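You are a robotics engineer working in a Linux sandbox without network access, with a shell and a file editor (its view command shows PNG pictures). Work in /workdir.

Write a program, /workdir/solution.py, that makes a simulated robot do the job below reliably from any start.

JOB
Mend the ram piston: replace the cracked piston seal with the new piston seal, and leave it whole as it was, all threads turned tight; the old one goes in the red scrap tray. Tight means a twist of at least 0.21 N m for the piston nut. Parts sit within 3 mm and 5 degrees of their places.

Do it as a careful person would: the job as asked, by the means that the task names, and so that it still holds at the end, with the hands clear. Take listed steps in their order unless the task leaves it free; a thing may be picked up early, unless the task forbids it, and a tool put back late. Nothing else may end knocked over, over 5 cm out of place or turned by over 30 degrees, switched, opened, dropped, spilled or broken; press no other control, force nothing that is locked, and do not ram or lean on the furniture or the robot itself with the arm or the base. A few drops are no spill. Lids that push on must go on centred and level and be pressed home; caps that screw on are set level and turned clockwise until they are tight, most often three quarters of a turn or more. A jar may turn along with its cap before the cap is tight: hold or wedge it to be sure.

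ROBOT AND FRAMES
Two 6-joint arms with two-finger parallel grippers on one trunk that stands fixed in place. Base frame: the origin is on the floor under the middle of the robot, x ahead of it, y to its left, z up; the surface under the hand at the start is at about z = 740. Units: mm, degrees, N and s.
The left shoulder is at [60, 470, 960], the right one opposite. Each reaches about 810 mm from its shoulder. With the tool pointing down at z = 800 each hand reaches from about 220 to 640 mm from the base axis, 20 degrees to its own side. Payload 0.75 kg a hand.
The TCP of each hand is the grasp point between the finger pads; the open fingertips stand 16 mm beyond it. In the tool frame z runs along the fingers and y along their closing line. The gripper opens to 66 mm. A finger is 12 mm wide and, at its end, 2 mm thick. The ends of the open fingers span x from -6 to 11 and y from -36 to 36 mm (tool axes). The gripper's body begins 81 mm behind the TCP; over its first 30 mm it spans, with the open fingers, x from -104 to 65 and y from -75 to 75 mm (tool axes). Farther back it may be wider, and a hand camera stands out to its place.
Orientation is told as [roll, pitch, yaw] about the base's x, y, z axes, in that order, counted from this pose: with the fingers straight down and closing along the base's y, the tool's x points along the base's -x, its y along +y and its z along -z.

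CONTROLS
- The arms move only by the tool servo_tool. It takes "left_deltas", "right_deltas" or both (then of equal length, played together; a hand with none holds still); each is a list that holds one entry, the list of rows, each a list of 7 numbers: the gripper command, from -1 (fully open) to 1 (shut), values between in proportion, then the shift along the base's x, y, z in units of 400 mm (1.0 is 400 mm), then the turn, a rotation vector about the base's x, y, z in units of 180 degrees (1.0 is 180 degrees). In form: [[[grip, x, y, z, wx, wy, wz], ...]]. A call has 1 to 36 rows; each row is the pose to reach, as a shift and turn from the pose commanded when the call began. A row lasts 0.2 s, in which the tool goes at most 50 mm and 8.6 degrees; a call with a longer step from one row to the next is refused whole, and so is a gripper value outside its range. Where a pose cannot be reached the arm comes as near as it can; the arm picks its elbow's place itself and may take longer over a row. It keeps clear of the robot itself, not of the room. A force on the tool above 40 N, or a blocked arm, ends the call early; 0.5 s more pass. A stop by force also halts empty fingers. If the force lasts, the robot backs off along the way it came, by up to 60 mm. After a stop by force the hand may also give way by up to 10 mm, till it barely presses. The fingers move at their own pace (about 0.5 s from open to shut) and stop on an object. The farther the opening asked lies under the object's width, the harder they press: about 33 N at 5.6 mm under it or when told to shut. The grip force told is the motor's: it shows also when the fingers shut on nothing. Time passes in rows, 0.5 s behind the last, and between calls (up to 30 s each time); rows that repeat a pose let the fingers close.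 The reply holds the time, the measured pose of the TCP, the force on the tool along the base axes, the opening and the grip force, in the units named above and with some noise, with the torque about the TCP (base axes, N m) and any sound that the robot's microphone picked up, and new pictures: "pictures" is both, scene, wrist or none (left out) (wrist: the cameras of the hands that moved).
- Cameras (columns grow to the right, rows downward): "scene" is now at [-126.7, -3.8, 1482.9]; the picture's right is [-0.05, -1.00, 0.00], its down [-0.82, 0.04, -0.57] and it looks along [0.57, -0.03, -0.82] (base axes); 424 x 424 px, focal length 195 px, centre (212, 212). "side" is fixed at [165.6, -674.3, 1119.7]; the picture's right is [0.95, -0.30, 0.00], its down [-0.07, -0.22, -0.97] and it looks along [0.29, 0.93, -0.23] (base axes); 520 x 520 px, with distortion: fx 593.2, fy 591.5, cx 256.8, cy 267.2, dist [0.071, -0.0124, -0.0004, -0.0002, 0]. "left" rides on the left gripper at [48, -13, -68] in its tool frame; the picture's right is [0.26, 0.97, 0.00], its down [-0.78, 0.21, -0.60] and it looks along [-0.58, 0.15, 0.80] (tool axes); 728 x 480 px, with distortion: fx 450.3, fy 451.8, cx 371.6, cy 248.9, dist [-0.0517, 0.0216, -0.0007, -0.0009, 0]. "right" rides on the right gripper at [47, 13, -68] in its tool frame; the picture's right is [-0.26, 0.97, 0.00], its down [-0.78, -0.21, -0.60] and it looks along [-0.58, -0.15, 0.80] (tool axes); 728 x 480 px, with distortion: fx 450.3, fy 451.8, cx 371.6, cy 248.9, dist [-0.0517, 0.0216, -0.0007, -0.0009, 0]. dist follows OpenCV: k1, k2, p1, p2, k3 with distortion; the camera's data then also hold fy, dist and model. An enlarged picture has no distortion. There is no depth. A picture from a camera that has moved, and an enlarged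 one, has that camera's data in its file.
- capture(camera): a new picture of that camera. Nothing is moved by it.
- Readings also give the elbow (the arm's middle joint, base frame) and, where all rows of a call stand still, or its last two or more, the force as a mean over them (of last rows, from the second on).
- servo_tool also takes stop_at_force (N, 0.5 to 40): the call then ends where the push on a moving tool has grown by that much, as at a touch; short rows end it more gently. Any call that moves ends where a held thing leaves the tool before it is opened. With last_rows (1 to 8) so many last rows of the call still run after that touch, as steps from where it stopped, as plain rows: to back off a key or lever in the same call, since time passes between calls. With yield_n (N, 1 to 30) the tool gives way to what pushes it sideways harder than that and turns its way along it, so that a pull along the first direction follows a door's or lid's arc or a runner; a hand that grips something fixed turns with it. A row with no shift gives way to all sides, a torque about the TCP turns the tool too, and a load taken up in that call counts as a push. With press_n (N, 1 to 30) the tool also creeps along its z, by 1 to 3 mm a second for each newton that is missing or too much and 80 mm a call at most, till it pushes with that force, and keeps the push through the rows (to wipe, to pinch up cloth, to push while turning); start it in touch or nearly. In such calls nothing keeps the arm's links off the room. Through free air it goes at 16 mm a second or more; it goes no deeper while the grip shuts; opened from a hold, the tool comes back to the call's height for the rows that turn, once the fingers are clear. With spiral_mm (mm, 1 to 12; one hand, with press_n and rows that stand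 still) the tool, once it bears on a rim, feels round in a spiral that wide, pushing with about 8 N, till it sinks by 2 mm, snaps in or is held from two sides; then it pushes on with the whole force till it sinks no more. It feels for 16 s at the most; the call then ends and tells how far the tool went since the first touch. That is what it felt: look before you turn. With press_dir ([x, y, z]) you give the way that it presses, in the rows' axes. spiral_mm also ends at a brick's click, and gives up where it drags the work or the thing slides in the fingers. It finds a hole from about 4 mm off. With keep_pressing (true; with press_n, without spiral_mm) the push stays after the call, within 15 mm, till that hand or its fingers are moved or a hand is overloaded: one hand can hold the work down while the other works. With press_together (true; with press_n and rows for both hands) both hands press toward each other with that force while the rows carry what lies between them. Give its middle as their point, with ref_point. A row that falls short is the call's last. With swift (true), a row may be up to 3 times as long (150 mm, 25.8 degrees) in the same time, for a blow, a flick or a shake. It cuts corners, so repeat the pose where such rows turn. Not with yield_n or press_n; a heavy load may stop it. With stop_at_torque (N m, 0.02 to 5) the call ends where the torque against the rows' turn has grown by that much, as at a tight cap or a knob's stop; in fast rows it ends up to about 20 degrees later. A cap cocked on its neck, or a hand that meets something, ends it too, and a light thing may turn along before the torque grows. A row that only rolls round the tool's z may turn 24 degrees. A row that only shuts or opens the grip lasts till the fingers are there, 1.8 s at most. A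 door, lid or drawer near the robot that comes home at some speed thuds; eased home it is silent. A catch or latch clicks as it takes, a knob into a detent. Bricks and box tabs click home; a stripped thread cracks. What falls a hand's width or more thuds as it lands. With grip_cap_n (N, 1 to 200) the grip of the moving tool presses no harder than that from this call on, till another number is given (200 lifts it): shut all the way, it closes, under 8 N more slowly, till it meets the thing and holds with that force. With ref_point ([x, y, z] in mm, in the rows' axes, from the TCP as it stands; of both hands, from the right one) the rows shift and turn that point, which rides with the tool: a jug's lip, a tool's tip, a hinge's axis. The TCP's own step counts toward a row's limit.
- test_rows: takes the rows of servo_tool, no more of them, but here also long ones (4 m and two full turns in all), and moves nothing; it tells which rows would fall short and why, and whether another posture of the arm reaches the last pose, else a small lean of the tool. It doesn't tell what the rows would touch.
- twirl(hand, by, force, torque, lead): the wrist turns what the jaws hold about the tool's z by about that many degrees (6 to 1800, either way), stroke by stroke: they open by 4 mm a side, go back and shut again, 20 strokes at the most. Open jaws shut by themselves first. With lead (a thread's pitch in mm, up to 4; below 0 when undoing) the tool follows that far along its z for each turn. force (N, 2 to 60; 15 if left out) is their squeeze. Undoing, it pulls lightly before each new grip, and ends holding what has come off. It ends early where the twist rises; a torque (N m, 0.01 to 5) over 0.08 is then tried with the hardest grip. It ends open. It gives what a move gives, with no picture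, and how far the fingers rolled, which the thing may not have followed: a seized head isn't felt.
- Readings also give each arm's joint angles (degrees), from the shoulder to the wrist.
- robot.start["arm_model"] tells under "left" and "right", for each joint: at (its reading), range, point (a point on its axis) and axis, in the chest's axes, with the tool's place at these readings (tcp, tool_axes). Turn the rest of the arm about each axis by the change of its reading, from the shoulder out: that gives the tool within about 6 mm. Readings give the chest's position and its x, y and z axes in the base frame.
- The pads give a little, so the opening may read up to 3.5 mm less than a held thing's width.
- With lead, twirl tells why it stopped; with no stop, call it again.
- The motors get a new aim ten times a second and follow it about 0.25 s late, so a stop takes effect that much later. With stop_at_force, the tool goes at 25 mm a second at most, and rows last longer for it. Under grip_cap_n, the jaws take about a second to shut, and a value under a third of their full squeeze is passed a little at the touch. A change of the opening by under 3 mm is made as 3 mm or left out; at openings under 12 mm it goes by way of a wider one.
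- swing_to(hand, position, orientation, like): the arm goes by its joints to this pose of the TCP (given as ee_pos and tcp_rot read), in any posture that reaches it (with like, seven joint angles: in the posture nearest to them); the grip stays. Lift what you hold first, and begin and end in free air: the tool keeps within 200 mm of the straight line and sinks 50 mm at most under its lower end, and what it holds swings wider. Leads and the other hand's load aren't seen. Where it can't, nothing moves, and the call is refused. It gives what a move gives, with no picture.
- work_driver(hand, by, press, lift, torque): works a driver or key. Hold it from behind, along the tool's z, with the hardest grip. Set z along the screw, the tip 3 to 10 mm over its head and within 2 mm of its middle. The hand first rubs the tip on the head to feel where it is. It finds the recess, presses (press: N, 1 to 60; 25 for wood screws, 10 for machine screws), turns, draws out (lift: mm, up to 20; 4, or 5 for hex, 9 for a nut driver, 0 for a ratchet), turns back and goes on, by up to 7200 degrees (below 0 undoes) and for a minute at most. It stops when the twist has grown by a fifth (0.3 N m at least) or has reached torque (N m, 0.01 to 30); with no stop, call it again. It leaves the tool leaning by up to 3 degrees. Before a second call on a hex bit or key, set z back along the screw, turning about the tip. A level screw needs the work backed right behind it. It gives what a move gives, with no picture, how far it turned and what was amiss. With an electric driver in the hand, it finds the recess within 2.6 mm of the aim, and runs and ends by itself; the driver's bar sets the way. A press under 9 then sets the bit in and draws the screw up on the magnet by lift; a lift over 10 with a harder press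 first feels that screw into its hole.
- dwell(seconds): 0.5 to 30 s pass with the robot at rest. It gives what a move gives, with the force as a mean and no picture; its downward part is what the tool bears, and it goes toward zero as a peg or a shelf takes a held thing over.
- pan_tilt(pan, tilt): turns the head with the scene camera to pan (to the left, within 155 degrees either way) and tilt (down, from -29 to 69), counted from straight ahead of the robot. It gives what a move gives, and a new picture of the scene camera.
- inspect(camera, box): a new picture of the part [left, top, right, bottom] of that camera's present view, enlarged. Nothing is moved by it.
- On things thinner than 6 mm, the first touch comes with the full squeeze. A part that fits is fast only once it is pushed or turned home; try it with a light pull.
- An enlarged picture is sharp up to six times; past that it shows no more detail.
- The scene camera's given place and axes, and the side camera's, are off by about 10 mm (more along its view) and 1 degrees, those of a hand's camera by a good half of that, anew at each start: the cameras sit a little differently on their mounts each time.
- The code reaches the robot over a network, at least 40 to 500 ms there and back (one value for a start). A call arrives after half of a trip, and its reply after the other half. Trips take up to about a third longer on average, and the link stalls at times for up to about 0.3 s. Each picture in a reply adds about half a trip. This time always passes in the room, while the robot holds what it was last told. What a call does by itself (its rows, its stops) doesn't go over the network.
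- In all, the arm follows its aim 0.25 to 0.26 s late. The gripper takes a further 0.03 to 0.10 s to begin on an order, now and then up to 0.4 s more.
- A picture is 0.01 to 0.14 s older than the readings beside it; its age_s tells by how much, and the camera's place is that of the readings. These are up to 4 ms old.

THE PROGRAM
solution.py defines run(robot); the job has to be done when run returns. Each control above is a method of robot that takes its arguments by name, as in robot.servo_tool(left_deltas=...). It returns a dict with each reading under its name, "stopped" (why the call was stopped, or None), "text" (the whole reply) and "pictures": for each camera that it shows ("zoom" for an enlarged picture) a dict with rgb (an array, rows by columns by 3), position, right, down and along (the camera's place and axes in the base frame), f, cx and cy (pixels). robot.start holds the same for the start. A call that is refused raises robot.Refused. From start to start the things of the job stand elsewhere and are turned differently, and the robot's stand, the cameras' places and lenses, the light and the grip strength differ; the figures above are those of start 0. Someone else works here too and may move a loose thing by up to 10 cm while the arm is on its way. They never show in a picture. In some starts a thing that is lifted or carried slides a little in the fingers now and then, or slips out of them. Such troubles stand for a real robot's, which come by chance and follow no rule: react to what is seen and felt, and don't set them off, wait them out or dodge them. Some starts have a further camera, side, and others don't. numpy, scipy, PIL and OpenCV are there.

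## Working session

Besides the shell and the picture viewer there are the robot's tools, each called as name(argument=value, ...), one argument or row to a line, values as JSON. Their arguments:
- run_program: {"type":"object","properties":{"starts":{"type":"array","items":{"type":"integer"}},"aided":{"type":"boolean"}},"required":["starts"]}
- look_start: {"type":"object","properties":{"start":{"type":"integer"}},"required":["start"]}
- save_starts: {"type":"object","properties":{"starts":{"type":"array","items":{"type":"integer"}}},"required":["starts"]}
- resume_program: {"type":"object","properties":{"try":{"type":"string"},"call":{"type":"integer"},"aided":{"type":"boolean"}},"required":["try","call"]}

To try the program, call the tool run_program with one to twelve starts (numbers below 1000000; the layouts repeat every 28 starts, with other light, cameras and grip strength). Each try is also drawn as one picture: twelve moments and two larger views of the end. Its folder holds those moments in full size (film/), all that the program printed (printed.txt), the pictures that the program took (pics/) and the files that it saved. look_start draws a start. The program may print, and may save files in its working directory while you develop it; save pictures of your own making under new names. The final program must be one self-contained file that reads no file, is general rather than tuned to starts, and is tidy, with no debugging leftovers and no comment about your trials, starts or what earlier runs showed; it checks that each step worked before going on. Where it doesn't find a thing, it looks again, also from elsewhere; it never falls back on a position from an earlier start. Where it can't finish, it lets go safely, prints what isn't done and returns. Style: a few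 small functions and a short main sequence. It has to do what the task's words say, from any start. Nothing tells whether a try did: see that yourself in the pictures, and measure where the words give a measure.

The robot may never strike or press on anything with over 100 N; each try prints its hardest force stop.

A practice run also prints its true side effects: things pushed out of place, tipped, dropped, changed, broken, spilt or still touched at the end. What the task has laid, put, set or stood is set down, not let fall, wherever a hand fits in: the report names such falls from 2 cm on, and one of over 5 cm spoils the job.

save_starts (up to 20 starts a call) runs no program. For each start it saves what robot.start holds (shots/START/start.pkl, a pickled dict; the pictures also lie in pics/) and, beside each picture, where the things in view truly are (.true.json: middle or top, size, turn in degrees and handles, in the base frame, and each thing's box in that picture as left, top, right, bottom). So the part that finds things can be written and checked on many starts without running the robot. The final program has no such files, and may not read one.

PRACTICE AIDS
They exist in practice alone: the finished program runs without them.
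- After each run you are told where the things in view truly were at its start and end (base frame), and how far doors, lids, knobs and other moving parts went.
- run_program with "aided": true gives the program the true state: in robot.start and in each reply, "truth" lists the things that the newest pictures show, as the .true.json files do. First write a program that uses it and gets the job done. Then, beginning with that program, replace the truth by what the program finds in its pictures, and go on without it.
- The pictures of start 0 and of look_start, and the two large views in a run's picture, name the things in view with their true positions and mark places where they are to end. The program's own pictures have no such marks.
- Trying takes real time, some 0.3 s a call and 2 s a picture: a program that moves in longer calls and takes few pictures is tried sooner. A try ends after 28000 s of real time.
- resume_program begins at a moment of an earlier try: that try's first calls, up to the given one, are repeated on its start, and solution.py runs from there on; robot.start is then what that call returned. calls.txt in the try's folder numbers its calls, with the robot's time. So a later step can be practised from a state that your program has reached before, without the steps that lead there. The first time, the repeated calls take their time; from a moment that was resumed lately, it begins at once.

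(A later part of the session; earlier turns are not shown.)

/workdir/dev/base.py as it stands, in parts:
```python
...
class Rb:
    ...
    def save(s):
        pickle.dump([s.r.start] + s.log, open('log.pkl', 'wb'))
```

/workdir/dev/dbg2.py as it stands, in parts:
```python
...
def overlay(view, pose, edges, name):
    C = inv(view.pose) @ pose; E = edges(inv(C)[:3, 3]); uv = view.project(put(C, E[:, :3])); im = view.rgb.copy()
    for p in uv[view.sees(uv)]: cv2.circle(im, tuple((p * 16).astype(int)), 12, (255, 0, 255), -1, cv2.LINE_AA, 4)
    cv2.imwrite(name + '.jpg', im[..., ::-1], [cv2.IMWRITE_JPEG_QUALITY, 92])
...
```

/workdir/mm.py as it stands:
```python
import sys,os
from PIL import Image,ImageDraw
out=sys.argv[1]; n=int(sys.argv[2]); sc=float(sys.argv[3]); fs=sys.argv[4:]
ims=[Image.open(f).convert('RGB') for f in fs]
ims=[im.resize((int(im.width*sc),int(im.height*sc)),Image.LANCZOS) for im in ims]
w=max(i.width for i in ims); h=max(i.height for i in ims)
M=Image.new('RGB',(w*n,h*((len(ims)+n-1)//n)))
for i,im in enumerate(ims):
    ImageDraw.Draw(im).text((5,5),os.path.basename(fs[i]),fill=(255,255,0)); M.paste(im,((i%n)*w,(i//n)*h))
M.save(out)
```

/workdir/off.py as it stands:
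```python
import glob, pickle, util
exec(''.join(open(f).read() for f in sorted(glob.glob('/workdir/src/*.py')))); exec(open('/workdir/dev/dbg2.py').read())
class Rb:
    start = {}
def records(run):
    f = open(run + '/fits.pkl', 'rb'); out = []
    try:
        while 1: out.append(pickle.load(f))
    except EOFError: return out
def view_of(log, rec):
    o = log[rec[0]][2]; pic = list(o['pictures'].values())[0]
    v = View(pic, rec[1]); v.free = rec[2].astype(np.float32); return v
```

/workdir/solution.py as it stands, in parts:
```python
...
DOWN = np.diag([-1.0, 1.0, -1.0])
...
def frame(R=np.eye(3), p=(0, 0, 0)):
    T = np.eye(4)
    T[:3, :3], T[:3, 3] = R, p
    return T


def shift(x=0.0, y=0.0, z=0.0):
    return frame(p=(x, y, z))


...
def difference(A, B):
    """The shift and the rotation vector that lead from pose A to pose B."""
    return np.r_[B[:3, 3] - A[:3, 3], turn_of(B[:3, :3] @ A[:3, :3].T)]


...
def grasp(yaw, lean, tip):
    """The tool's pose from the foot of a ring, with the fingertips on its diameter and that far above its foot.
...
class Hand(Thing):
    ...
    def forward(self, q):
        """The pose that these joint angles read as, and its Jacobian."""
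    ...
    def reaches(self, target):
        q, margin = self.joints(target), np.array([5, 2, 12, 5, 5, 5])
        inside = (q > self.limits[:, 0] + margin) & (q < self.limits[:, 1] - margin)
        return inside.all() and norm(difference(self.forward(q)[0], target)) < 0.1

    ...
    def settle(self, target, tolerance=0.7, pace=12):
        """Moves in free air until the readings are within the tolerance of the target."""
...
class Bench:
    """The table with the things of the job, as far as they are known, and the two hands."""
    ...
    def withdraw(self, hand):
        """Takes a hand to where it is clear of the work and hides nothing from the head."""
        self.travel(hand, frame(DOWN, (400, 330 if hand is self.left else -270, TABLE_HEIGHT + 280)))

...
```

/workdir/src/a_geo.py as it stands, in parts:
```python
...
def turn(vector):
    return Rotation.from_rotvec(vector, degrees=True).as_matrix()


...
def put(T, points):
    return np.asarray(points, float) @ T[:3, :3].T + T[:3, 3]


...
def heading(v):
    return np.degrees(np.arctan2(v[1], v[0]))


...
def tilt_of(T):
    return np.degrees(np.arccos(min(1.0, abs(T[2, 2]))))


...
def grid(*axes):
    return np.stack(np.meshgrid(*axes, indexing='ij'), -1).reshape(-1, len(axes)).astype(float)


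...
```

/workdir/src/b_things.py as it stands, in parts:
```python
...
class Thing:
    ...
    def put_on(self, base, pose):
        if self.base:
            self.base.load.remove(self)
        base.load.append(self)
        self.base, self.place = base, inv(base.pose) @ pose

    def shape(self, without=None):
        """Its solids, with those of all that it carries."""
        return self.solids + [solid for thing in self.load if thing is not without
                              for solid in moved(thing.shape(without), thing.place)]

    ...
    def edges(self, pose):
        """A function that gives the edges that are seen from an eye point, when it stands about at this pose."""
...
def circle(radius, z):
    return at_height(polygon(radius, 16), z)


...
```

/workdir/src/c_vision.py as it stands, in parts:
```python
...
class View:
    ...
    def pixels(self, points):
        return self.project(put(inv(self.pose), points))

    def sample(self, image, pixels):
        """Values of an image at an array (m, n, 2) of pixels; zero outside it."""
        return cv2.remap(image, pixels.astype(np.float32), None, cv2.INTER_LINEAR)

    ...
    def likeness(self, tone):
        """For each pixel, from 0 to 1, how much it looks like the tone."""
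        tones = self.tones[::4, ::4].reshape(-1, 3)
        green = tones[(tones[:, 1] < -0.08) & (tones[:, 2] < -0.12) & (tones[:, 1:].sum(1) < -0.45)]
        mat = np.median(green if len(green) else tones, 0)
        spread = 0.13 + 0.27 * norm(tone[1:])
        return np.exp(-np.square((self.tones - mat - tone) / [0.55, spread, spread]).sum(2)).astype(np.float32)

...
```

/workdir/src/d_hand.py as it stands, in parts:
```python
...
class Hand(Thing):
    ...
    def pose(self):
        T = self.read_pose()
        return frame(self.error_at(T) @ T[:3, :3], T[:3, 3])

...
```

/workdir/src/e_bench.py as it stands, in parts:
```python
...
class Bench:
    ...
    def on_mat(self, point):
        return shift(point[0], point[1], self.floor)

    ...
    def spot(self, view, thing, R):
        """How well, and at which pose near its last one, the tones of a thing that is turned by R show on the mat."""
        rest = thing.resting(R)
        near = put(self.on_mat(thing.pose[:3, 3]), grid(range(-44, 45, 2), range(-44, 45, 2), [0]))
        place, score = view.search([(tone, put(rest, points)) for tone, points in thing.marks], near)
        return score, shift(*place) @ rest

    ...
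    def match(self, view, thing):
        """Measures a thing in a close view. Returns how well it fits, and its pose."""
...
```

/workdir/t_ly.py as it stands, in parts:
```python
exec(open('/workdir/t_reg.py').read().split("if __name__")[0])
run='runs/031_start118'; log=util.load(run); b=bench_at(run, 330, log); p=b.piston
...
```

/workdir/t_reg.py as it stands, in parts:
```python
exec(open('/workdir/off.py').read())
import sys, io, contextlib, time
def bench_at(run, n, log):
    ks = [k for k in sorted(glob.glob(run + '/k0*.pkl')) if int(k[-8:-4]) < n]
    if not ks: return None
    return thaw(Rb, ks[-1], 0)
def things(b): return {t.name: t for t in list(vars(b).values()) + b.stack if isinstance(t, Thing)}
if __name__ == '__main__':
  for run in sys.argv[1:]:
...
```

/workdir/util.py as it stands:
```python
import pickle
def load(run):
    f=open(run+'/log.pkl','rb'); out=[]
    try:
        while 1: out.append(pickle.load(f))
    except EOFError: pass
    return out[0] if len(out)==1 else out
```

View /workdir/t.png

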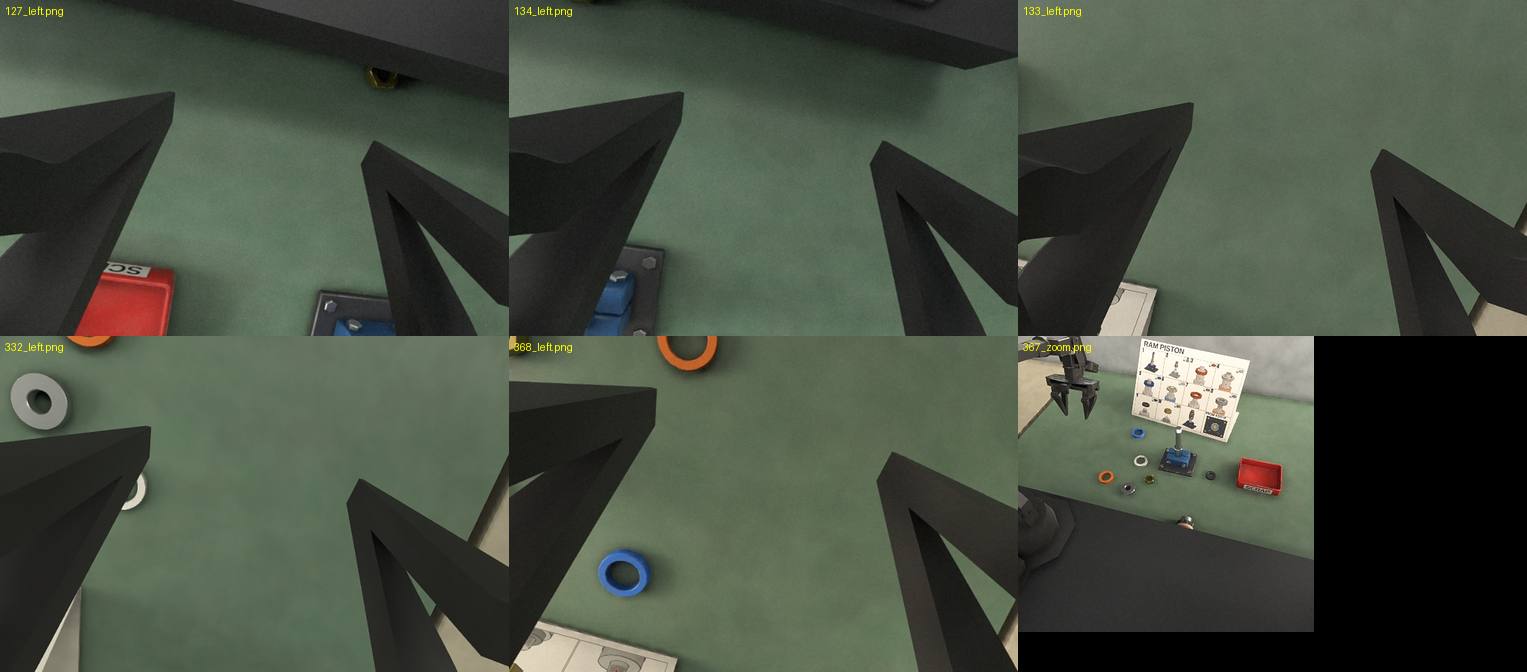

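```bash
cd /workdir && cat > t_slab.py <<'E'
exec(open('/workdir/off.py').read())
from PIL import Image
ims=[]
for run in ['runs/032_start33','runs/032_start45','runs/032_start41','runs/032_start49']:
    log=util.load(run); seen=set()
    for rec in records(run):
        n=rec[0]
        if n in seen: continue
        seen.add(n)
        v=view_of(log,rec)
        pts=np.array([[166,y,800] for y in range(-300,640,20)],float)
        c=put(inv(v.pose),pts); px=v.pixels(pts)
        ok=(c[:,2]>20)&((px>0)&(px<v.size)).all(1)
        if ok.sum()>3 and v.rgb.shape[1]==728:
            print(run,n,v.pose[:3,3],ok.sum())
            im=v.rgb.copy(); im=np.clip((im/255.)**0.6*255,0,255).astype(np.uint8)
            for (x,z,col) in ((166,825,(255,0,0)),(166,780,(255,255,0)),(166,740,(0,255,255))):
                for p in v.pixels(np.array([[x,y,z] for y in range(-600,640,10)],float)):
                    if (abs(p)<2000).all(): cv2.circle(im,tuple(p.astype(int)),1,col,-1)
            fn='/tmp/slab_%s_%d.png'%(run[-2:],n); Image.fromarray(im).save(fn); ims.append(fn)
print(' '.join(ims))
E
python3 t_slab.py; python3 mm.py t.png 3 0.7 $(ls /tmp/slab_*.png | head -9)
```

```text
runs/032_start33 101 [ 263.1   82.1 1057.4] 14
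runs/032_start33 107 [ 275.1  384.2 1061.9] 11
runs/032_start45 103 [ 260.8   80.7 1063.7] 15
runs/032_start45 110 [ 270.7  383.  1064.1] 14
runs/032_start41 284 [ 264.    86.7 1056.6] 14
runs/032_start41 292 [ 273.7  388.3 1057.2] 12
runs/032_start49 321 [ 271.5   88.1 1046.2] 11
runs/032_start49 328 [ 279.8  389.6 1044.8] 10
/tmp/slab_33_101.png /tmp/slab_33_107.png /tmp/slab_45_103.png /tmp/slab_45_110.png /tmp/slab_41_284.png /tmp/slab_41_292.png /tmp/slab_49_321.png /tmp/slab_49_328.png
```

View /workdir/t.png

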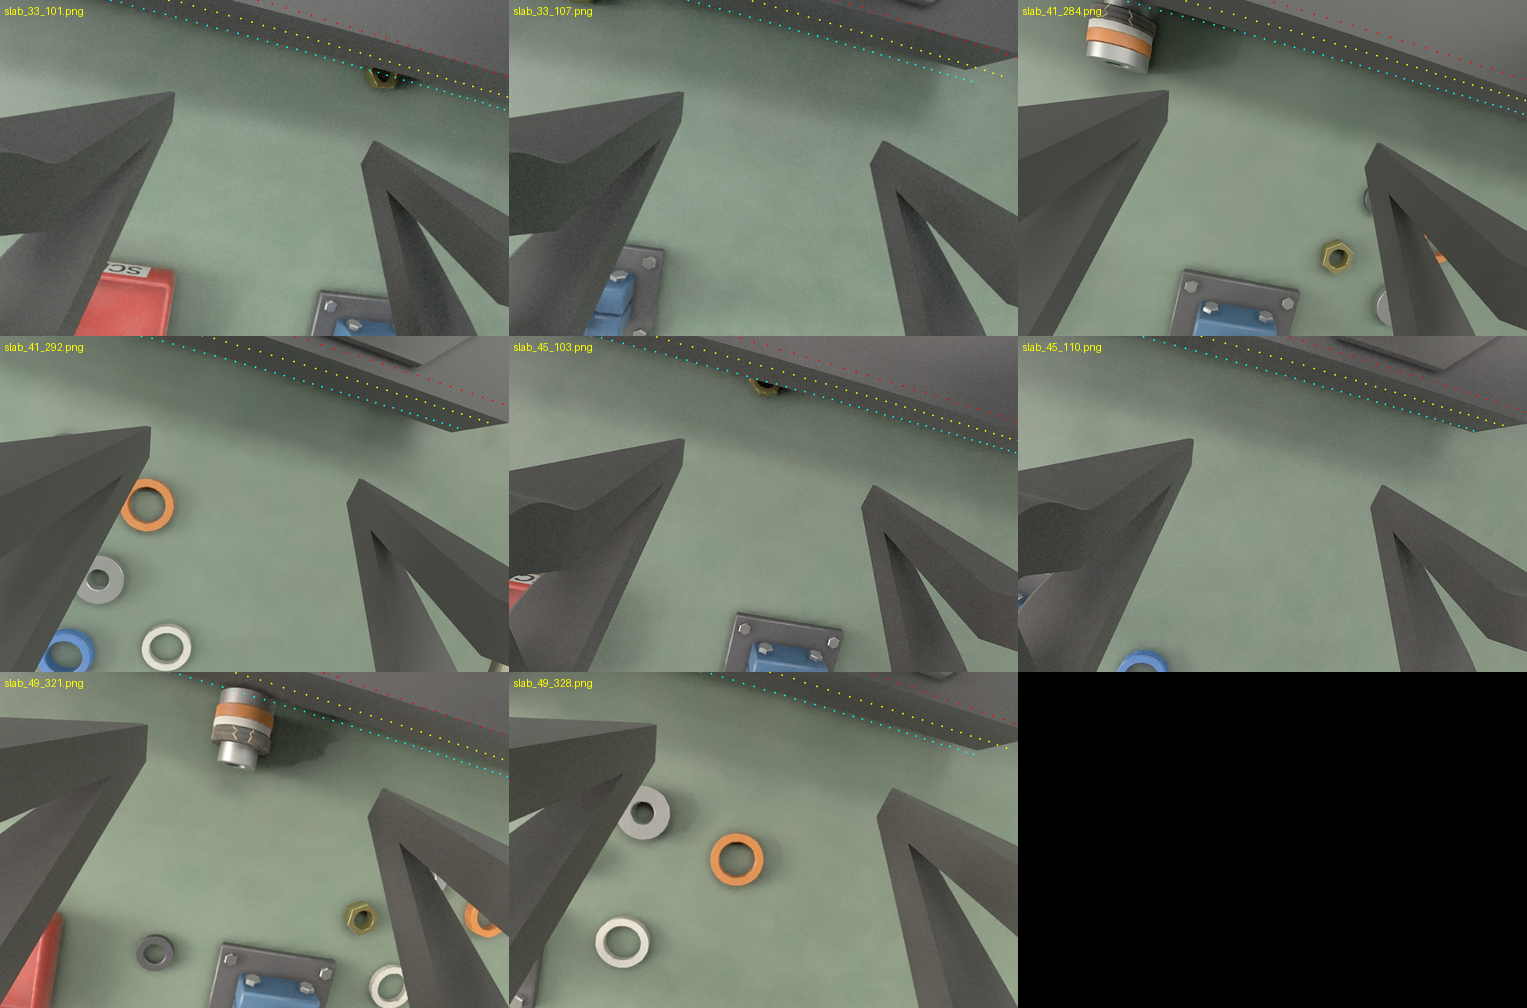

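```bash
cd /workdir && cat > t_oor.py <<'E'
import util,sys,numpy as np
for run in sys.argv[1:]:
    log=util.load(run)
    for i,(name,k,o) in enumerate(log[1:],1):
        if 'out of reach' in o['text'] or 'short' in o['text']:
            h='left' if 'left_deltas' in k else 'right'
            print(run[-7:],i,h,o[h+'_ee_pos'],o[h+'_tcp_rot'],o[h+'_joint angles'],[l for l in o['text'].split('\n') if 'reach' in l or 'short' in l][0][:330])
E
python3 t_oor.py runs/032_start31 | head -4;  python3 t_oor.py runs/032_start3[469] | head -12; python3 - <<'E'
import pickle
s=pickle.load(open('/workdir/shots/0/start.pkl','rb')); print(s['arm_model']['left'])
E
grep -A14 'DROP piston nut' runs/032_start31/printed.txt | cut -c1-200 | tail -3; grep -E 'settle|fit piston nut' runs/032_start31/printed.txt | tail -12 | cut -c1-170
```

```text
start31 110 left [209.1, 380.6, 818.2] [2.3, -16.2, -0.9] [45.9, -15.7, 0.0, 163.9, -31.8, 25.2, 73.3] left hand out of reach, approached as far as the arm can: row 1 (row 1: the arm would meet the robot's body; short by 11.0 mm and 1.0 degrees)
start31 114 left [208.7, 380.6, 818.4] [2.2, -16.3, -1.4] [45.9, -16.0, 0.0, 164.1, -31.8, 25.1, 73.0] left hand out of reach, approached as far as the arm can: row 1 (row 1: the arm would meet the robot's body; short by 11.0 mm and 1.0 degrees)
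start31 115 left [208.2, 379.3, 806.3] [1.7, -14.7, -2.2] [44.2, -11.6, 0.0, 164.2, -32.9, 20.6, 72.4] left hand out of reach, approached as far as the arm can: row 1 (row 1: the arm would meet the robot's body; short by 3.0 mm and 0.0 degrees)
start31 119 left [209.4, 380.6, 821.2] [2.3, -16.4, -0.8] [46.0, -16.6, 0.0, 163.7, -31.1, 26.2, 72.8] left hand out of reach, approached as far as the arm can: row 1 (row 1: the arm would meet the robot's body; short by 9.0 mm and 1.0 degrees)
start34 278 left [406.4, 138.8, 1002.4] [0.8, 30.7, 0.5] [36.6, 48.9, 0.0, 29.3, 21.5, 125.7, 45.8] left hand out of reach, approached as far as the arm can: row 6 (row 6: joint 5 at its end (1 is at the shoulder); short by 6.0 mm and 3.0 degrees)
start36 116 left [474.7, 184.6, 958.1] [3.0, 24.4, 1.7] [30.5, 58.4, 0.0, 17.5, 12.6, 126.0, 37.0] left hand out of reach, approached as far as the arm can: row 5 (row 5: joint 5 at its end (1 is at the shoulder); short by 8.0 mm and 3.0 degrees)
start39 148 left [445.6, 122.7, 957.9] [2.8, 19.7, 0.9] [38.2, 59.1, 0.0, 14.9, 12.0, 122.7, 43.5] left hand out of reach, approached as far as the arm can: row 4 (row 4: joint 5 at its end (1 is at the shoulder); short by 3.0 mm and 1.0 degrees)
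start39 256 left [352.6, 28.7, 988.3] [1.7, 14.9, 0.6] [52.4, 55.5, 0.0, 15.0, 12.5, 119.4, 57.9] left hand out of reach, approached as far as the arm can: row 2 (row 2: the arm is stretched; short by 7.0 mm and 0.0 degrees)
{'at': [37.84, -3.26, 0.01, 84.75, -0.02, 99.69, 37.73], 'range': [[-175.0, 175.0], [-104.0, 70.0], [0.0, 0.0], [2.0, 178.0], [-175.0, 175.0], [-105.0, 126.0], [-175.0, 175.0]], 'point': [[60.0, 470.0, -48.1], [60.0, 470.0, 0.0], [60.0, 470.0, 0.0], [93.5, 444.0, 302.9], [249.7, 322.7, 332.5], [327.8, 262.0, 347.3], [326.1, 263.4, 242.6]], 'axis': [[0.0, 0.0, -1.0], [0.6134, 0.7898, 0.0], [0.0, 0.0, 0.0], [0.6134, 0.7898, 0.0], [-0.7811, 0.6067, -0.148], [0.6134, 0.7898, 0.0004], [0.016, -0.0129, 0.9998]], 'slides': [False, False, False, False, False, False, False], 'tcp': [324.7, 264.6, 147.6], 'tool_axes': [[-0.9999, 0.001, 0.0152], [0.0012, 0.9999, 0.0129], [-0.0152, 0.0129, -0.9998]]}
    #100 l settle(1) miss [-0.8  1.4 -0.8  0.3  0.1 -0. ] [410.6 254.  796.5] [ -9.7 -23.  -44.2] F [-0.2, -0.1, -1.2] Tz 0.0 w 65.9
    #101 fit piston nut on table q 0.20 [413.6 241.7 737.9] [ 0.3  0.5 -0.1] moved [ 1.4 -1.3 -1.1] tilt 0.6
    #101 fit piston nut on table q 0.00 [412.2 243.  739. ] [0. 0. 0.] moved [0. 0. 0.] tilt 0.0
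    #108 l settle(2) miss [ 0.6 -0.   0.5  0.3 -0.1  0. ] [212.2 380.9 803.9] [ -0.4 -11.9  -1.3] F [-0.8, -0.1, -2.1] Tz 0.03 w 65.9
    #109 fit piston nut on table q 0.00 [220.7 380.7 757.2] [ 148.    -6.3 -100. ] moved [0. 0. 0.] tilt 68.0
    #109 fit piston nut on table q 0.00 [220.7 380.7 757.2] [ 148.    -6.3 -100. ] moved [0. 0. 0.] tilt 68.0
    #112 l settle(1) miss [ 1.7 -1.3  1.1 -0.2 -0.2  0.1] [211.1 382.2 803.3] [  0.  -11.8  -1.4] F [3.6, -1.2, -3.0] Tz 0.0 w 65.9
    #113 fit piston nut on table q 0.00 [220.7 380.7 757.2] [ 148.    -6.3 -100. ] moved [0. 0. 0.] tilt 68.0
    #113 fit piston nut on table q 0.00 [220.7 380.7 757.2] [ 148.    -6.3 -100. ] moved [0. 0. 0.] tilt 68.0
    #117 l settle(1) miss [-0.8  1.4 -0.4  0.2  0.1  0.4] [213.6 379.5 804.8] [ -0.4 -12.1  -1.7] F [-0.9, 0.4, 1.2] Tz -0.05 w 65.9
    #118 fit piston nut on table q 0.00 [220.7 380.7 757.2] [ 148.    -6.3 -100. ] moved [0. 0. 0.] tilt 68.0
    #118 fit piston nut on table q 0.00 [220.7 380.7 757.2] [ 148.    -6.3 -100. ] moved [0. 0. 0.] tilt 68.0
    #123 fit piston nut on table q 0.00 [220.7 380.7 757.2] [ 148.    -6.3 -100. ] moved [0. 0. 0.] tilt 68.0
    #123 fit piston nut on table q 0.00 [220.7 380.7 757.2] [ 148.    -6.3 -100. ] moved [0. 0. 0.] tilt 68.0
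    #127 l settle(1) miss [-0.5 -1.9 -1.6 -0.6 -0.2 -0.4] [ 400.5  331.9 1021.6] [0.6 0.2 0.4] F [-3.7, 0.8, -1.9] Tz 0.07 w 65.9
```

```bash
cd /workdir && cat src/*.py > solution.py && cat >> solution.py <<'E'

def run(robot):
    b = Bench(robot); h = b.left
    b.withdraw(b.right)
    first = True
    for y in (0, 150, 250, 330, 400, 470, 560):
        h.settle(frame(DOWN, (320, y, 900)), 3, 36)
        out = []
        for lean in (0, -12, -24, -34, -45, -56):
            best, why, mine = None, '', None
            for x in range(260, 140, -10):
                T = shift(x, y, 740) @ grasp(0, lean, 3.5)
                if h.reaches(T): mine = x
                start = h.forward(h.command)[0]
                rows = [[-1.0, *(difference(start, P) / np.repeat([400, 180], 3))] for P in (shift(30, 0, 60) @ T, T)]
                r = robot.test_rows(left_deltas=[np.array(rows).tolist()])
                if first: print(r['text'], r.keys()); first = False
                if 'short' in r['text']:
                    why = r['text'][:150]; break
                best = x
            out.append((lean, best, mine, 'body' if 'body' in why else why[-90:]))
        print(y, out)
    print(why)
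E
python3 -m py_compile solution.py
```

```text
(no output)
```

run_program(
  starts=[0],
)

```text
start 0: the program ran to its end; ended at 100 s after 381 calls; force stops 0; side effects: none; picture: runs/033_start0/film.png
truly, at the start (base frame, mm): piston body middle [460.0, 180.0, 854.0], turned -90.0 degrees; guide ring middle [460.0, 180.0, 842.0], turned -90.0 degrees; back-up ring middle [460.0, 180.0, 850.0], turned -90.0 degrees; new piston seal middle [544.0, 334.0, 746.0], turned -79.0 degrees; back-up ring middle [460.0, 180.0, 869.0], turned -90.0 degrees; guide ring middle [460.0, 180.0, 878.0], turned -90.0 degrees; piston end plate middle [460.0, 180.0, 888.0], turned -90.0 degrees; thrust washer middle [460.0, 180.0, 898.0], turned -90.0 degrees; piston nut middle [460.0, 180.0, 909.0], turned -90.0 degrees; cracked piston seal middle [460.0, 180.0, 860.0], turned -90.0 degrees; scrap top [460.0, -105.0, 744.0], turned -90.0 degrees; red scrap tray middle [460.0, -105.0, 757.0], turned -90.0 degrees
truly, at the end (base frame, mm): piston body middle [460.0, 180.0, 854.0], turned -90.0 degrees; guide ring middle [460.0, 180.0, 842.0], turned -90.0 degrees; back-up ring middle [460.0, 180.0, 850.0], turned -90.0 degrees; new piston seal middle [544.0, 334.0, 746.0], turned -79.0 degrees; back-up ring middle [460.0, 180.0, 869.0], turned -90.0 degrees; guide ring middle [460.0, 180.0, 878.0], turned -90.0 degrees; piston end plate middle [460.0, 180.0, 888.0], turned -90.0 degrees; thrust washer middle [460.0, 180.0, 898.0], turned -90.0 degrees; piston nut middle [460.0, 180.0, 909.0], turned -90.0 degrees; cracked piston seal middle [460.0, 180.0, 860.0], turned -90.0 degrees; scrap top [460.0, -105.0, 744.0], turned -90.0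 degrees; red scrap tray middle [460.0, -105.0, 757.0], turned -90.0 degrees
every row is in reach dict_keys(['stopped', 'text', 'every row is in reach', 'pictures'])
0 [(0, 210, 200, 'body'), (-12, 190, 180, 'body'), (-24, 180, 170, 'body'), (-34, 180, 170, 'body'), (-45, None, None, 'end (1 is at the shoulder); short by 9.0 mm and 4.0 degrees; no clear posture reaches the '), (-56, None, None, 'end (1 is at the shoulder); short by 28.0 mm and 15.0 degrees; no clear posture reaches th')]
150 [(0, 210, 200, 'body'), (-12, 190, 180, 'body'), (-24, 180, 170, 'body'), (-34, 180, 170, 'body'), (-45, 180, 170, 'body'), (-56, 180, 170, 'body')]
250 [(0, 210, 200, 'body'), (-12, 190, 180, 'body'), (-24, 180, 170, 'body'), (-34, 180, 170, 'body'), (-45, 180, 170, 'body'), (-56, 180, 170, 'body')]
330 [(0, 210, 200, 'body'), (-12, 190, 180, 'body'), (-24, 180, 170, 'body'), (-34, 180, 170, 'body'), (-45, 180, 170, 'body'), (-56, 180, 170, 'body')]
400 [(0, 210, 200, 'body'), (-12, 190, 180, 'body'), (-24, 180, 170, 'body'), (-34, 180, 170, 'body'), (-45, 180, 170, 'body'), (-56, 180, 170, 'body')]
470 [(0, 230, 220, 'body'), (-12, 210, 200, 'body'), (-24, 190, 180, 'body'), (-34, 180, 170, 'body'), (-45, 180, 170, 'body'), (-56, 180, 170, 'body')]
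560 [(0, 220, 210, 'body'), (-12, 190, 180, 'body'), (-24, 180, 170, 'body'), (-34, 180, 170, 'body'), (-45, 180, 170, 'body'), (-56, 180, 170, 'body')]
left hand would fall short: row 2 (row 2: the arm would meet the robot's body; short by 28.0 mm and 0.0 degrees; another posture of the arm reaches th
```

```bash
cd /workdir && ls runs/032_start31/ov1* runs/032_start54/ov* | tail -40 | tr '\n' ' '; tac runs/032_start54/printed.txt | grep -v '^$' | sed '/DROP/q' | tac | grep -E 'DROP|truth|search|fit|Stopped' | cut -c1-150 | head -12;  tac runs/032_start110/printed.txt | grep -v '^$' | head -32 | tac | cut -c1-170
```

```text
runs/032_start54/ov167_end_plate.jpg runs/032_start54/ov171_end_plate.jpg runs/032_start54/ov198_guide_ring.jpg runs/032_start54/ov216_guide_ring.jpg runs/032_start54/ov218_guide_ring.jpg runs/032_start54/ov220_guide_ring.jpg runs/032_start54/ov223_guide_ring.jpg runs/032_start54/ov227_guide_ring.jpg runs/032_start54/ov229_guide_ring.jpg runs/032_start54/ov232_guide_ring.jpg runs/032_start54/ov237_guide_ring.jpg runs/032_start54/ov242_guide_ring.jpg runs/032_start54/ov244_guide_ring.jpg runs/032_start54/ov247_guide_ring.jpg runs/032_start54/ov250_guide_ring.jpg runs/032_start54/ov252_guide_ring.jpg runs/032_start54/ov256_guide_ring.jpg runs/032_start54/ov258_guide_ring.jpg runs/032_start54/ov260_guide_ring.jpg runs/032_start54/ov264_guide_ring.jpg runs/032_start54/ov267_guide_ring.jpg runs/032_start54/ov271_guide_ring.jpg runs/032_start54/ov273_guide_ring.jpg runs/032_start54/ov276_guide_ring.jpg runs/032_start54/ov279_guide_ring.jpg runs/032_start54/ov281_guide_ring.jpg runs/032_start54/ov286_guide_ring.jpg runs/032_start54/ov288_guide_ring.jpg runs/032_start54/ov290_guide_ring.jpg runs/032_start54/ov293_guide_ring.jpg runs/032_start54/ov295_guide_ring.jpg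 runs/032_start54/ov296_guide_ring.jpg runs/032_start54/ov302_guide_ring.jpg runs/032_start54/ov305_guide_ring.jpg runs/032_start54/ov308_guide_ring.jpg runs/032_start54/ov312_guide_ring.jpg runs/032_start54/ov316_guide_ring.jpg runs/032_start54/ov318_guide_ring.jpg runs/032_start54/ov320_guide_ring.jpg runs/032_start54/ov323_guide_ring.jpg DROP guide ring #211 from [456.7 258.3 975.2]
      truth [('guide rin', [460.0, 130.0, 842.0], 0), ('back-up r', [460.0, 130.0, 850.0], 0), ('back-up r', [460.0, 131.0, 869.0], 0), ('guide rin', 
    #216 fit guide ring on table q 0.23 [462.1 272.7 745.1] [-0.6 -0.2  0. ] moved [ 9.5 14.3  3.4] tilt 0.6
    #216 fit guide ring on table q 0.79 [461.1 273.  748. ] [-10.2  13.5  98.9] moved [ 8.6 14.5  6.3] tilt 14.9
    #218 fit guide ring on table q 0.28 [461.5 274.4 744.2] [-0.5  0.1 -0. ] moved [ 8.9 15.9  2.5] tilt 0.5
    #218 fit guide ring on table q 0.81 [460.5 273.5 748.5] [-9.8 13.6 98.6] moved [ 8.  15.1  6.7] tilt 14.8
    #220 fit guide ring on table q 0.33 [462.6 274.  744.7] [-1.2  0.2 -0. ] moved [10.  15.5  2.9] tilt 1.2
    #220 fit guide ring on table q 0.81 [461.8 273.  747.7] [ -2.6  20.5 156.4] moved [ 9.2 14.6  6. ] tilt 14.8
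    #223 search [500.  292.  741.7] 0.33
    #223 fit guide ring on table q 0.75 [470.5 278.2 741.6] [-0.   0.3  0.1] moved [-29.5 -13.8  -0.1] tilt 0.3
    #227 fit guide ring on table q 0.45 [462.9 275.  747.8] [-1.2  0.4  0.6] moved [-7.7 -3.2  6.2] tilt 1.2
    #227 fit guide ring on table q 0.82 [462.9 271.7 747.4] [-10.8  13.6  98.1] moved [-7.6 -6.5  5.8] tilt 15.3
  File "solution.py", line 1418, in g
    try: return f(bench, *a, **k)
                ~^^^^^^^^^^^^^^^^
  File "solution.py", line 912, in take
    bench.locate(hand, part)
    ~~~~~~~~~~~~^^^^^^^^^^^^
  File "solution.py", line 847, in locate
    view, base, pose = self.measure(hand, thing), thing.base, thing.pose
                       ~~~~~~~~~~~~^^^^^^^^^^^^^
  File "solution.py", line 833, in measure
    pose = self.recognise(view, thing)
  File "solution.py", line 780, in recognise
    quality, pose = self.match(view, thing)
                    ~~~~~~~~~~^^^^^^^^^^^^^
  File "solution.py", line 774, in match
    usual = fitted(self.usual_poses(view, thing), 2.5)
  File "solution.py", line 767, in fitted
    quality, pose = best_fit(view, thing, guesses, [8, 8, 6, tilt, tilt, 8])
                    ~~~~~~~~^^^^^^^^^^^^^^^^^^^^^^^^^^^^^^^^^^^^^^^^^^^^^^^^
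  File "solution.py", line 1366, in best_fit
    overlay(view, pose, thing.edges(pose), 'ov%03d_%s' % (G['robot'].n, thing.name.replace(' ', '_')))
    ~~~~~~~^^^^^^^^^^^^^^^^^^^^^^^^^^^^^^^^^^^^^^^^^^^^^^^^^^^^^^^^^^^^^^^^^^^^^^^^^^^^^^^^^^^^^^^^^^^
  File "solution.py", line 1359, in overlay
    for p in uv[view.sees(uv)]: cv2.circle(im, tuple((p * 16).astype(int)), 12, (255, 0, 255), -1, cv2.LINE_AA, 4)
                ~~~~~~~~~^^^^
  File "solution.py", line 318, in sees
    return inside & (self.sample(self.free, pixels[None])[0] > 0.5)
                     ~~~~~~~~~~~^^^^^^^^^^^^^^^^^^^^^^^^^
  File "solution.py", line 314, in sample
    return cv2.remap(image, pixels.astype(np.float32), None, cv2.INTER_LINEAR)
           ~~~~~~~~~^^^^^^^^^^^^^^^^^^^^^^^^^^^^^^^^^^^^^^^^^^^^^^^^^^^^^^^^^^
cv2.error: OpenCV(4.12.0) /io/opencv/modules/imgproc/src/imgwarp.cpp:1703: error: (-215:Assertion failed) !_map1.empty() in function 'remap'
```

```bash
cd /workdir && grep -v '^$' runs/032_start110/printed.txt | grep -n -E 'Traceback' ; grep -v '^$' runs/032_start110/printed.txt | sed '/Traceback/,$d' | tail -22 | cut -c1-200; grep -v '^$' runs/032_start110/printed.txt | grep -E 'trying again|!!' | cut -c1-220;  python3 mm.py t.png 3 0.7 runs/032_start31/ov109_piston_nut.jpg runs/032_start54/ov220_guide_ring.jpg runs/032_start49/ov321_piston_body.jpg
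```

```text
305:Traceback (most recent call last):
    #497 l settle(3) miss [ 0.6  0.5  0.2  0.2 -0.1 -0. ] [293.1 251.2 761.9] [-0.2  0.1  0. ] F [-1.4, 1.0, 0.7] Tz 0.02 w 65.9
    #498 l jaws(1) 0.0 [294.1 251.  761.8] [-0.3 -0.3  0.2] F [1.9, -0.2, -0.5] Tz -0.02 w 48.1
    #500 l push(2) 20.0 -> -1.0 [293.3 251.1 782.8] [-0.3 -0.   0.3] F [-0.6, -0.3, -1.2] Tz -0.02 w 48.1
>> #500 t 943 mount back-up ring
KEEP k0500 #500 t 942.9
>> #500 t 943 take_aim back-up ring
    #503 l settle(1) miss [-1.3  0.8  2.4 -0.1 -0.  -0. ] [463.6 128.9 949.6] [-0.2 -0.3  0. ] F [0.9, 0.3, -0.9] Tz -0.01 w 48.1
    #504 fit back-up ring on left q 0.62 [460.6 129.9 929.9] [0.2 1.2 1.6] moved [ 1.1 -0.8 -0.8] tilt 1.3
    #504 fit ram on table q 1.00 [458.1 130.2 742.6] [ 0.3 -0.1  2.3] moved [-0.3 -0.2  1.3] tilt 0.3
      truth [('guide rin', [460.0, 129.0, 842.0], 0), ('back-up r', [460.0, 129.0, 850.0], 0), ('back-up r', [463.0, 130.0, 930.0], 1), ('guide rin', [504.0, 330.0, 745.0], 0)]
>> #504 t 952 thread back-up ring
    #509 l settle(5) miss [-0.3  0.6 -0.6  0.1  0.3 -0. ] [460.9 128.5 910.8] [-0.7 -2.1  0. ] F [3.4, -4.3, 0.7] Tz -0.02 w 48.1
    #517 l feel_in(13) miss [-0.3  0.1  4.6 -0.2 -0.  -0.1] [460.5 129.3 900.6] [-0.1 -1.4  0.1] F [-1.8, -0.1, 1.9] Tz 0.02 w 48.1
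    #523 l push(6) -15.4 -> 3.1 [460.5 129.1 888.3] [-0.2 -1.3 -0.1] F [-1.4, 1.0, 17.1] Tz -0.05 w 48.1
    #525 l jaws(1) 66.0 [460.4 129.1 888.6] [-0.2 -1.3 -0.3] F [0.2, -0.9, -0.4] Tz 0.04 w 65.9
    #528 fit back-up ring on ram q 0.96 [457.2 129.3 869.6] [-0.  -1.   0.3] moved [-0.8  0.1  1. ] tilt 1.0
      truth [('guide rin', [460.0, 129.0, 842.0], 0), ('back-up r', [460.0, 129.0, 850.0], 0), ('back-up r', [460.0, 130.0, 869.0], 0), ('guide rin', [504.0, 330.0, 745.0], 0)]
>> #528 t 989 bring guide ring
KEEP k0528 #528 t 988.7
>> #528 t 989 take guide ring
    #531 l settle(1) miss [ 1.6  1.6 -3.3  0.1  0.   0.3] [503.8 328.5 799.1] [-0.1 -0.  -0.3] F [-0.2, 0.9, -0.1] Tz -0.03 w 65.9
    #532 fit guide ring on table q 0.00 [501.9 330.1 741.3] [0.  0.  2.7] moved [0. 0. 0.] tilt 0.0
new seal: it sat askew in the fingers; trying again
```

View /workdir/t.png

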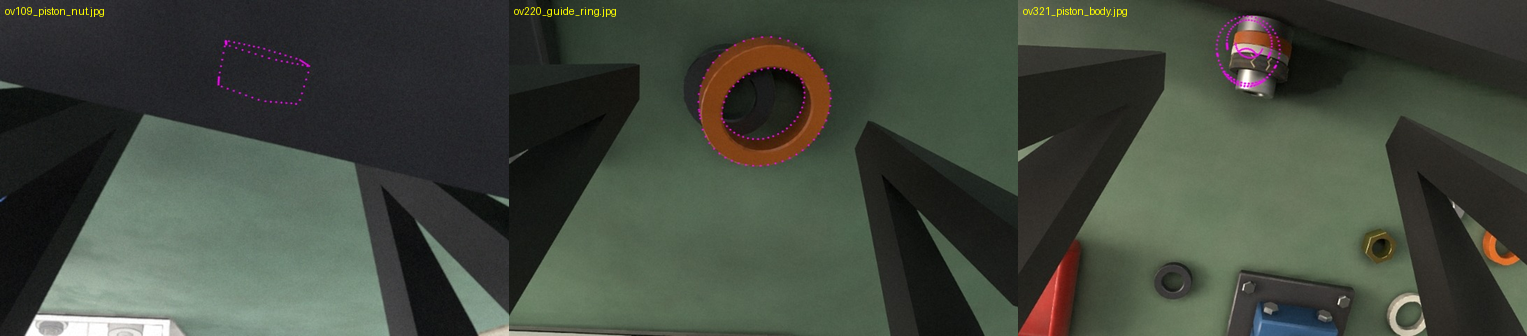

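```bash
cd /workdir && cat > t_slab.py <<'E'
exec(open('/workdir/off.py').read())
from PIL import Image
import json
def prof(v, y):
    # brightness/greenness along x on the table plane at given y
    xs=np.arange(100,330,1.0); p=v.pixels(np.c_[xs,np.full(len(xs),y),np.full(len(xs),740)])
    ok=((p>1)&(p<v.size-2)).all(1)
    t=v.sample(v.tones,p[None])[0]
    g=np.abs(t[4:]-t[:-4]).sum(1)*ok[4:]*ok[:-4]
    pk=[i for i in range(3,len(g)-3) if g[i]==g[i-3:i+4].max() and g[i]>0.13]
    return [(xs[i+2],round(float(g[i]),2)) for i in pk]
for run,ns in (('runs/032_start31',(109,113)),('runs/032_start49',(321,328,320)),('runs/032_start41',(284,283)),('runs/032_start33',(101,100))):
    log=util.load(run); seen=set()
    for rec in records(run):
        n=rec[0]
        if n in seen or n not in ns: continue
        seen.add(n); v=view_of(log,rec); e=v.pose[:3,3]
        y=e[1]+ (15 if v.rgb.shape[1]==728 else 0)
        print(run[-2:],n,e,prof(v,y)[:6])
E
python3 t_slab.py; grep -B3 -A8 'fit guide ring on table' runs/032_start110/printed.txt | head -0; grep -E 'lay_aside|search|fit (cracked|new)' runs/032_start110/printed.txt | cut -c1-140 | tail -32
```

```text
31 109 [153.3 372.  861.1] [(np.float64(195.0), 0.21), (np.float64(199.0), 0.24), (np.float64(210.0), 0.15), (np.float64(215.0), 0.19), (np.float64(222.0), 0.19), (np.float64(230.0), 0.14)]
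31 113 [152.1 372.8 860.6] [(np.float64(198.0), 0.13), (np.float64(204.0), 0.23), (np.float64(212.0), 0.25), (np.float64(219.0), 0.28), (np.float64(227.0), 0.17), (np.float64(232.0), 0.17)]
49 320 [-107.    43.8 1488. ] [(np.float64(134.0), 0.15), (np.float64(221.0), 0.49)]
49 321 [ 271.5   88.1 1046.2] [(np.float64(156.0), 0.48), (np.float64(161.0), 0.62), (np.float64(175.0), 2.37), (np.float64(187.0), 2.74), (np.float64(194.0), 0.92), (np.float64(209.0), 0.68)]
49 328 [ 279.8  389.6 1044.8] [(np.float64(151.0), 0.19), (np.float64(156.0), 0.28), (np.float64(165.0), 0.52), (np.float64(302.0), 2.5), (np.float64(311.0), 3.36)]
41 283 [-127.6    9.  1488.9] [(np.float64(222.0), 0.45)]
41 284 [ 264.    86.7 1056.6] [(np.float64(136.0), 0.71), (np.float64(152.0), 0.14), (np.float64(166.0), 0.49)]
33 100 [-139.4   18.4 1487.7] [(np.float64(212.0), 0.55)]
33 101 [ 263.1   82.1 1057.4] [(np.float64(136.0), 0.89), (np.float64(145.0), 0.15), (np.float64(152.0), 0.25), (np.float64(165.0), 0.67), (np.float64(170.0), 0.49), (np.float64(179.0), 0.16)]
    #21 search [524.   12.  741.3] 0.69
>> #92 t 170 lay_aside piston nut
>> #115 t 215 lay_aside thrust washer
>> #143 t 266 lay_aside end plate
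>> #164 t 307 lay_aside guide ring
>> #190 t 355 lay_aside back-up ring
    #239 search [329.1  18.1 744.3] 0.38
    #242 search [327.3  19.7 743.7] 0.44
    #246 search [322.2  18.5 745.5] 0.41
    #262 search [281.1  18.1 723.3] 0.36
    #264 search [284.6  22.4 731.5] 0.44
    #268 search [288.   27.  731.9] 0.36
    #324 search [ 456.  -120.   741.3] 0.40
    #326 search [ 456.  -120.   741.3] 0.40
    #327 search [480.  296.  741.3] 0.00
    #329 search [ 456.  -120.   741.3] 0.40
    #330 search [304.   64.  741.3] 0.00
    #332 search [ 456.  -120.   741.3] 0.40
    #333 search [480.  420.  741.3] 0.00
    #335 search [ 456.  -120.   741.3] 0.39
    #336 search [464.  320.  741.3] 0.00
    #340 search [ 456.  -120.   741.3] 0.40
    #341 search [ 468.  -108.   741.3] 0.07
    #344 search [ 456.  -120.   741.3] 0.40
    #345 search [504.  376.  741.3] 0.00
    #400 fit new seal on table q 0.88 [531.7  10.6 737.9] [-0.6  0.3  0.4] moved [ 7.7 -1.4 -3.4] tilt 0.6
>> #406 t 774 lay_aside new seal
    #422 fit new seal on table q 0.78 [315.3 340.3 739.7] [ 0.   1.  -0.7] moved [ 4.8  1.6 -1.6] tilt 1.0
    #432 fit new seal on left q 0.59 [457.4 129.2 933.5] [1.  1.1 1.4] moved [-0.1 -1.3 -0.1] tilt 1.5
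    #432 fit new seal on left q 0.00 [457.5 130.5 933.5] [-0.1  0.1 -0.4] moved [0. 0. 0.] tilt 0.1
    #469 fit new seal on ram q 0.94 [458.4 129.4 855.4] [ 0.4 -0.4  1.2] moved [-0.6 -0.1  3.5] tilt 0.6
    #490 fit new seal on ram q 0.85 [458.6 129.5 855.5] [-0.6  1.1  1.4] moved [0.1 0.2 0.7] tilt 1.3
```

```bash
cd /workdir && cp -r src src_032 && cat > t_odd.py <<'E'
exec(open('/workdir/t_reg.py').read().split("if __name__")[0])
def case(run, n, name, at):
    log = util.load(run); rec = [r for r in records(run) if r[0] == n][0]
    b = bench_at(run, n, log); T = things(b); th = T[name]; view = view_of(log, rec)
    th.put_on(b.table, b.on_mat(at))
    sp = [b.spot(view, th, turn([0, 0, way]) @ turn([0, slope, 0])) for slope, way in grid((20, 40, 65, 90), range(0, 360, 20))]
    sp.sort(key=itemgetter(0), reverse=True)
    print(run[-2:], n, name, 'upright %.2f' % b.spot(view, th, np.eye(3))[0], [('%.2f' % s, int(tilt_of(p)), int(heading(p[:3, 2]))) for s, p in sp[:4]])
    for tone, pts in th.marks: print('    ', tone, view.sample(view.likeness(tone), view.pixels(put(sp[0][1], pts))[None]).mean().round(2), end='')
    print()
    with contextlib.redirect_stdout(io.StringIO()): q, p = b.match(view, th)
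    print('   match %.2f' % q, put(p, [0,0,th.solids[-1][2]/2]), 'tilt %.0f' % tilt_of(p))
    overlay(view, p, th.edges(p), '/tmp/odd_%s_%d' % (run[-2:], n))
case('runs/032_start49', 321, 'piston body', (204, 84))
case('runs/032_start41', 284, 'piston body', (224, -52))
case('runs/032_start33', 101, 'piston nut', (188, 212))
case('runs/032_start45', 103, 'piston nut', (192, 96))
case('runs/032_start54', 220, 'guide ring', (452, 258))
E
python3 t_odd.py
```

```text
49 321 piston body upright 0.24 [('0.38', 40, 20), ('0.36', 89, 40), ('0.35', 39, 40), ('0.33', 20, 59)]
     (-0.2, 1.4, -0.75) 0.48     (0.55, 0.35, 0.25) 0.66     (0.2, 0.3, 0.35) 0.28     (0, 0, 0) 0.23
   match 0.00 [204.   84.  769.3] tilt 0
41 284 piston body upright 0.24 [('0.41', 65, 180), ('0.40', 89, 19), ('0.37', 65, 20), ('0.36', 89, 0)]
     (-0.2, 1.4, -0.75) 0.63     (0.55, 0.35, 0.25) 0.76     (0.2, 0.3, 0.35) 0.0     (0, 0, 0) 0.29
   match 0.00 [224.  -52.  770.1] tilt 0
33 101 piston nut upright 0.24 [('0.40', 65, 140), ('0.39', 89, -19), ('0.38', 89, 0), ('0.37', 65, 160)]
     (-0.2, 0.5, -0.7) 0.32     (0, 0, 0) 0.51
   match 0.00 [188.  212.  746.8] tilt 0
45 103 piston nut upright 0.25 [('0.40', 65, 160), ('0.38', 65, 180), ('0.38', 89, 160), ('0.37', 89, 180)]
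     (-0.2, 0.5, -0.7) 0.28     (0, 0, 0) 0.59
   match 0.00 [192.   96.  746.4] tilt 0
54 220 guide ring upright 0.69 [('0.73', 39, -160), ('0.71', 20, 180), ('0.71', 20, -120), ('0.71', 19, -160)]
     (-0.2, 1.4, -0.75) 0.67     (0, 0, 0) 0.79
   match 0.00 [462.6 274.1 749.5] tilt 1
```

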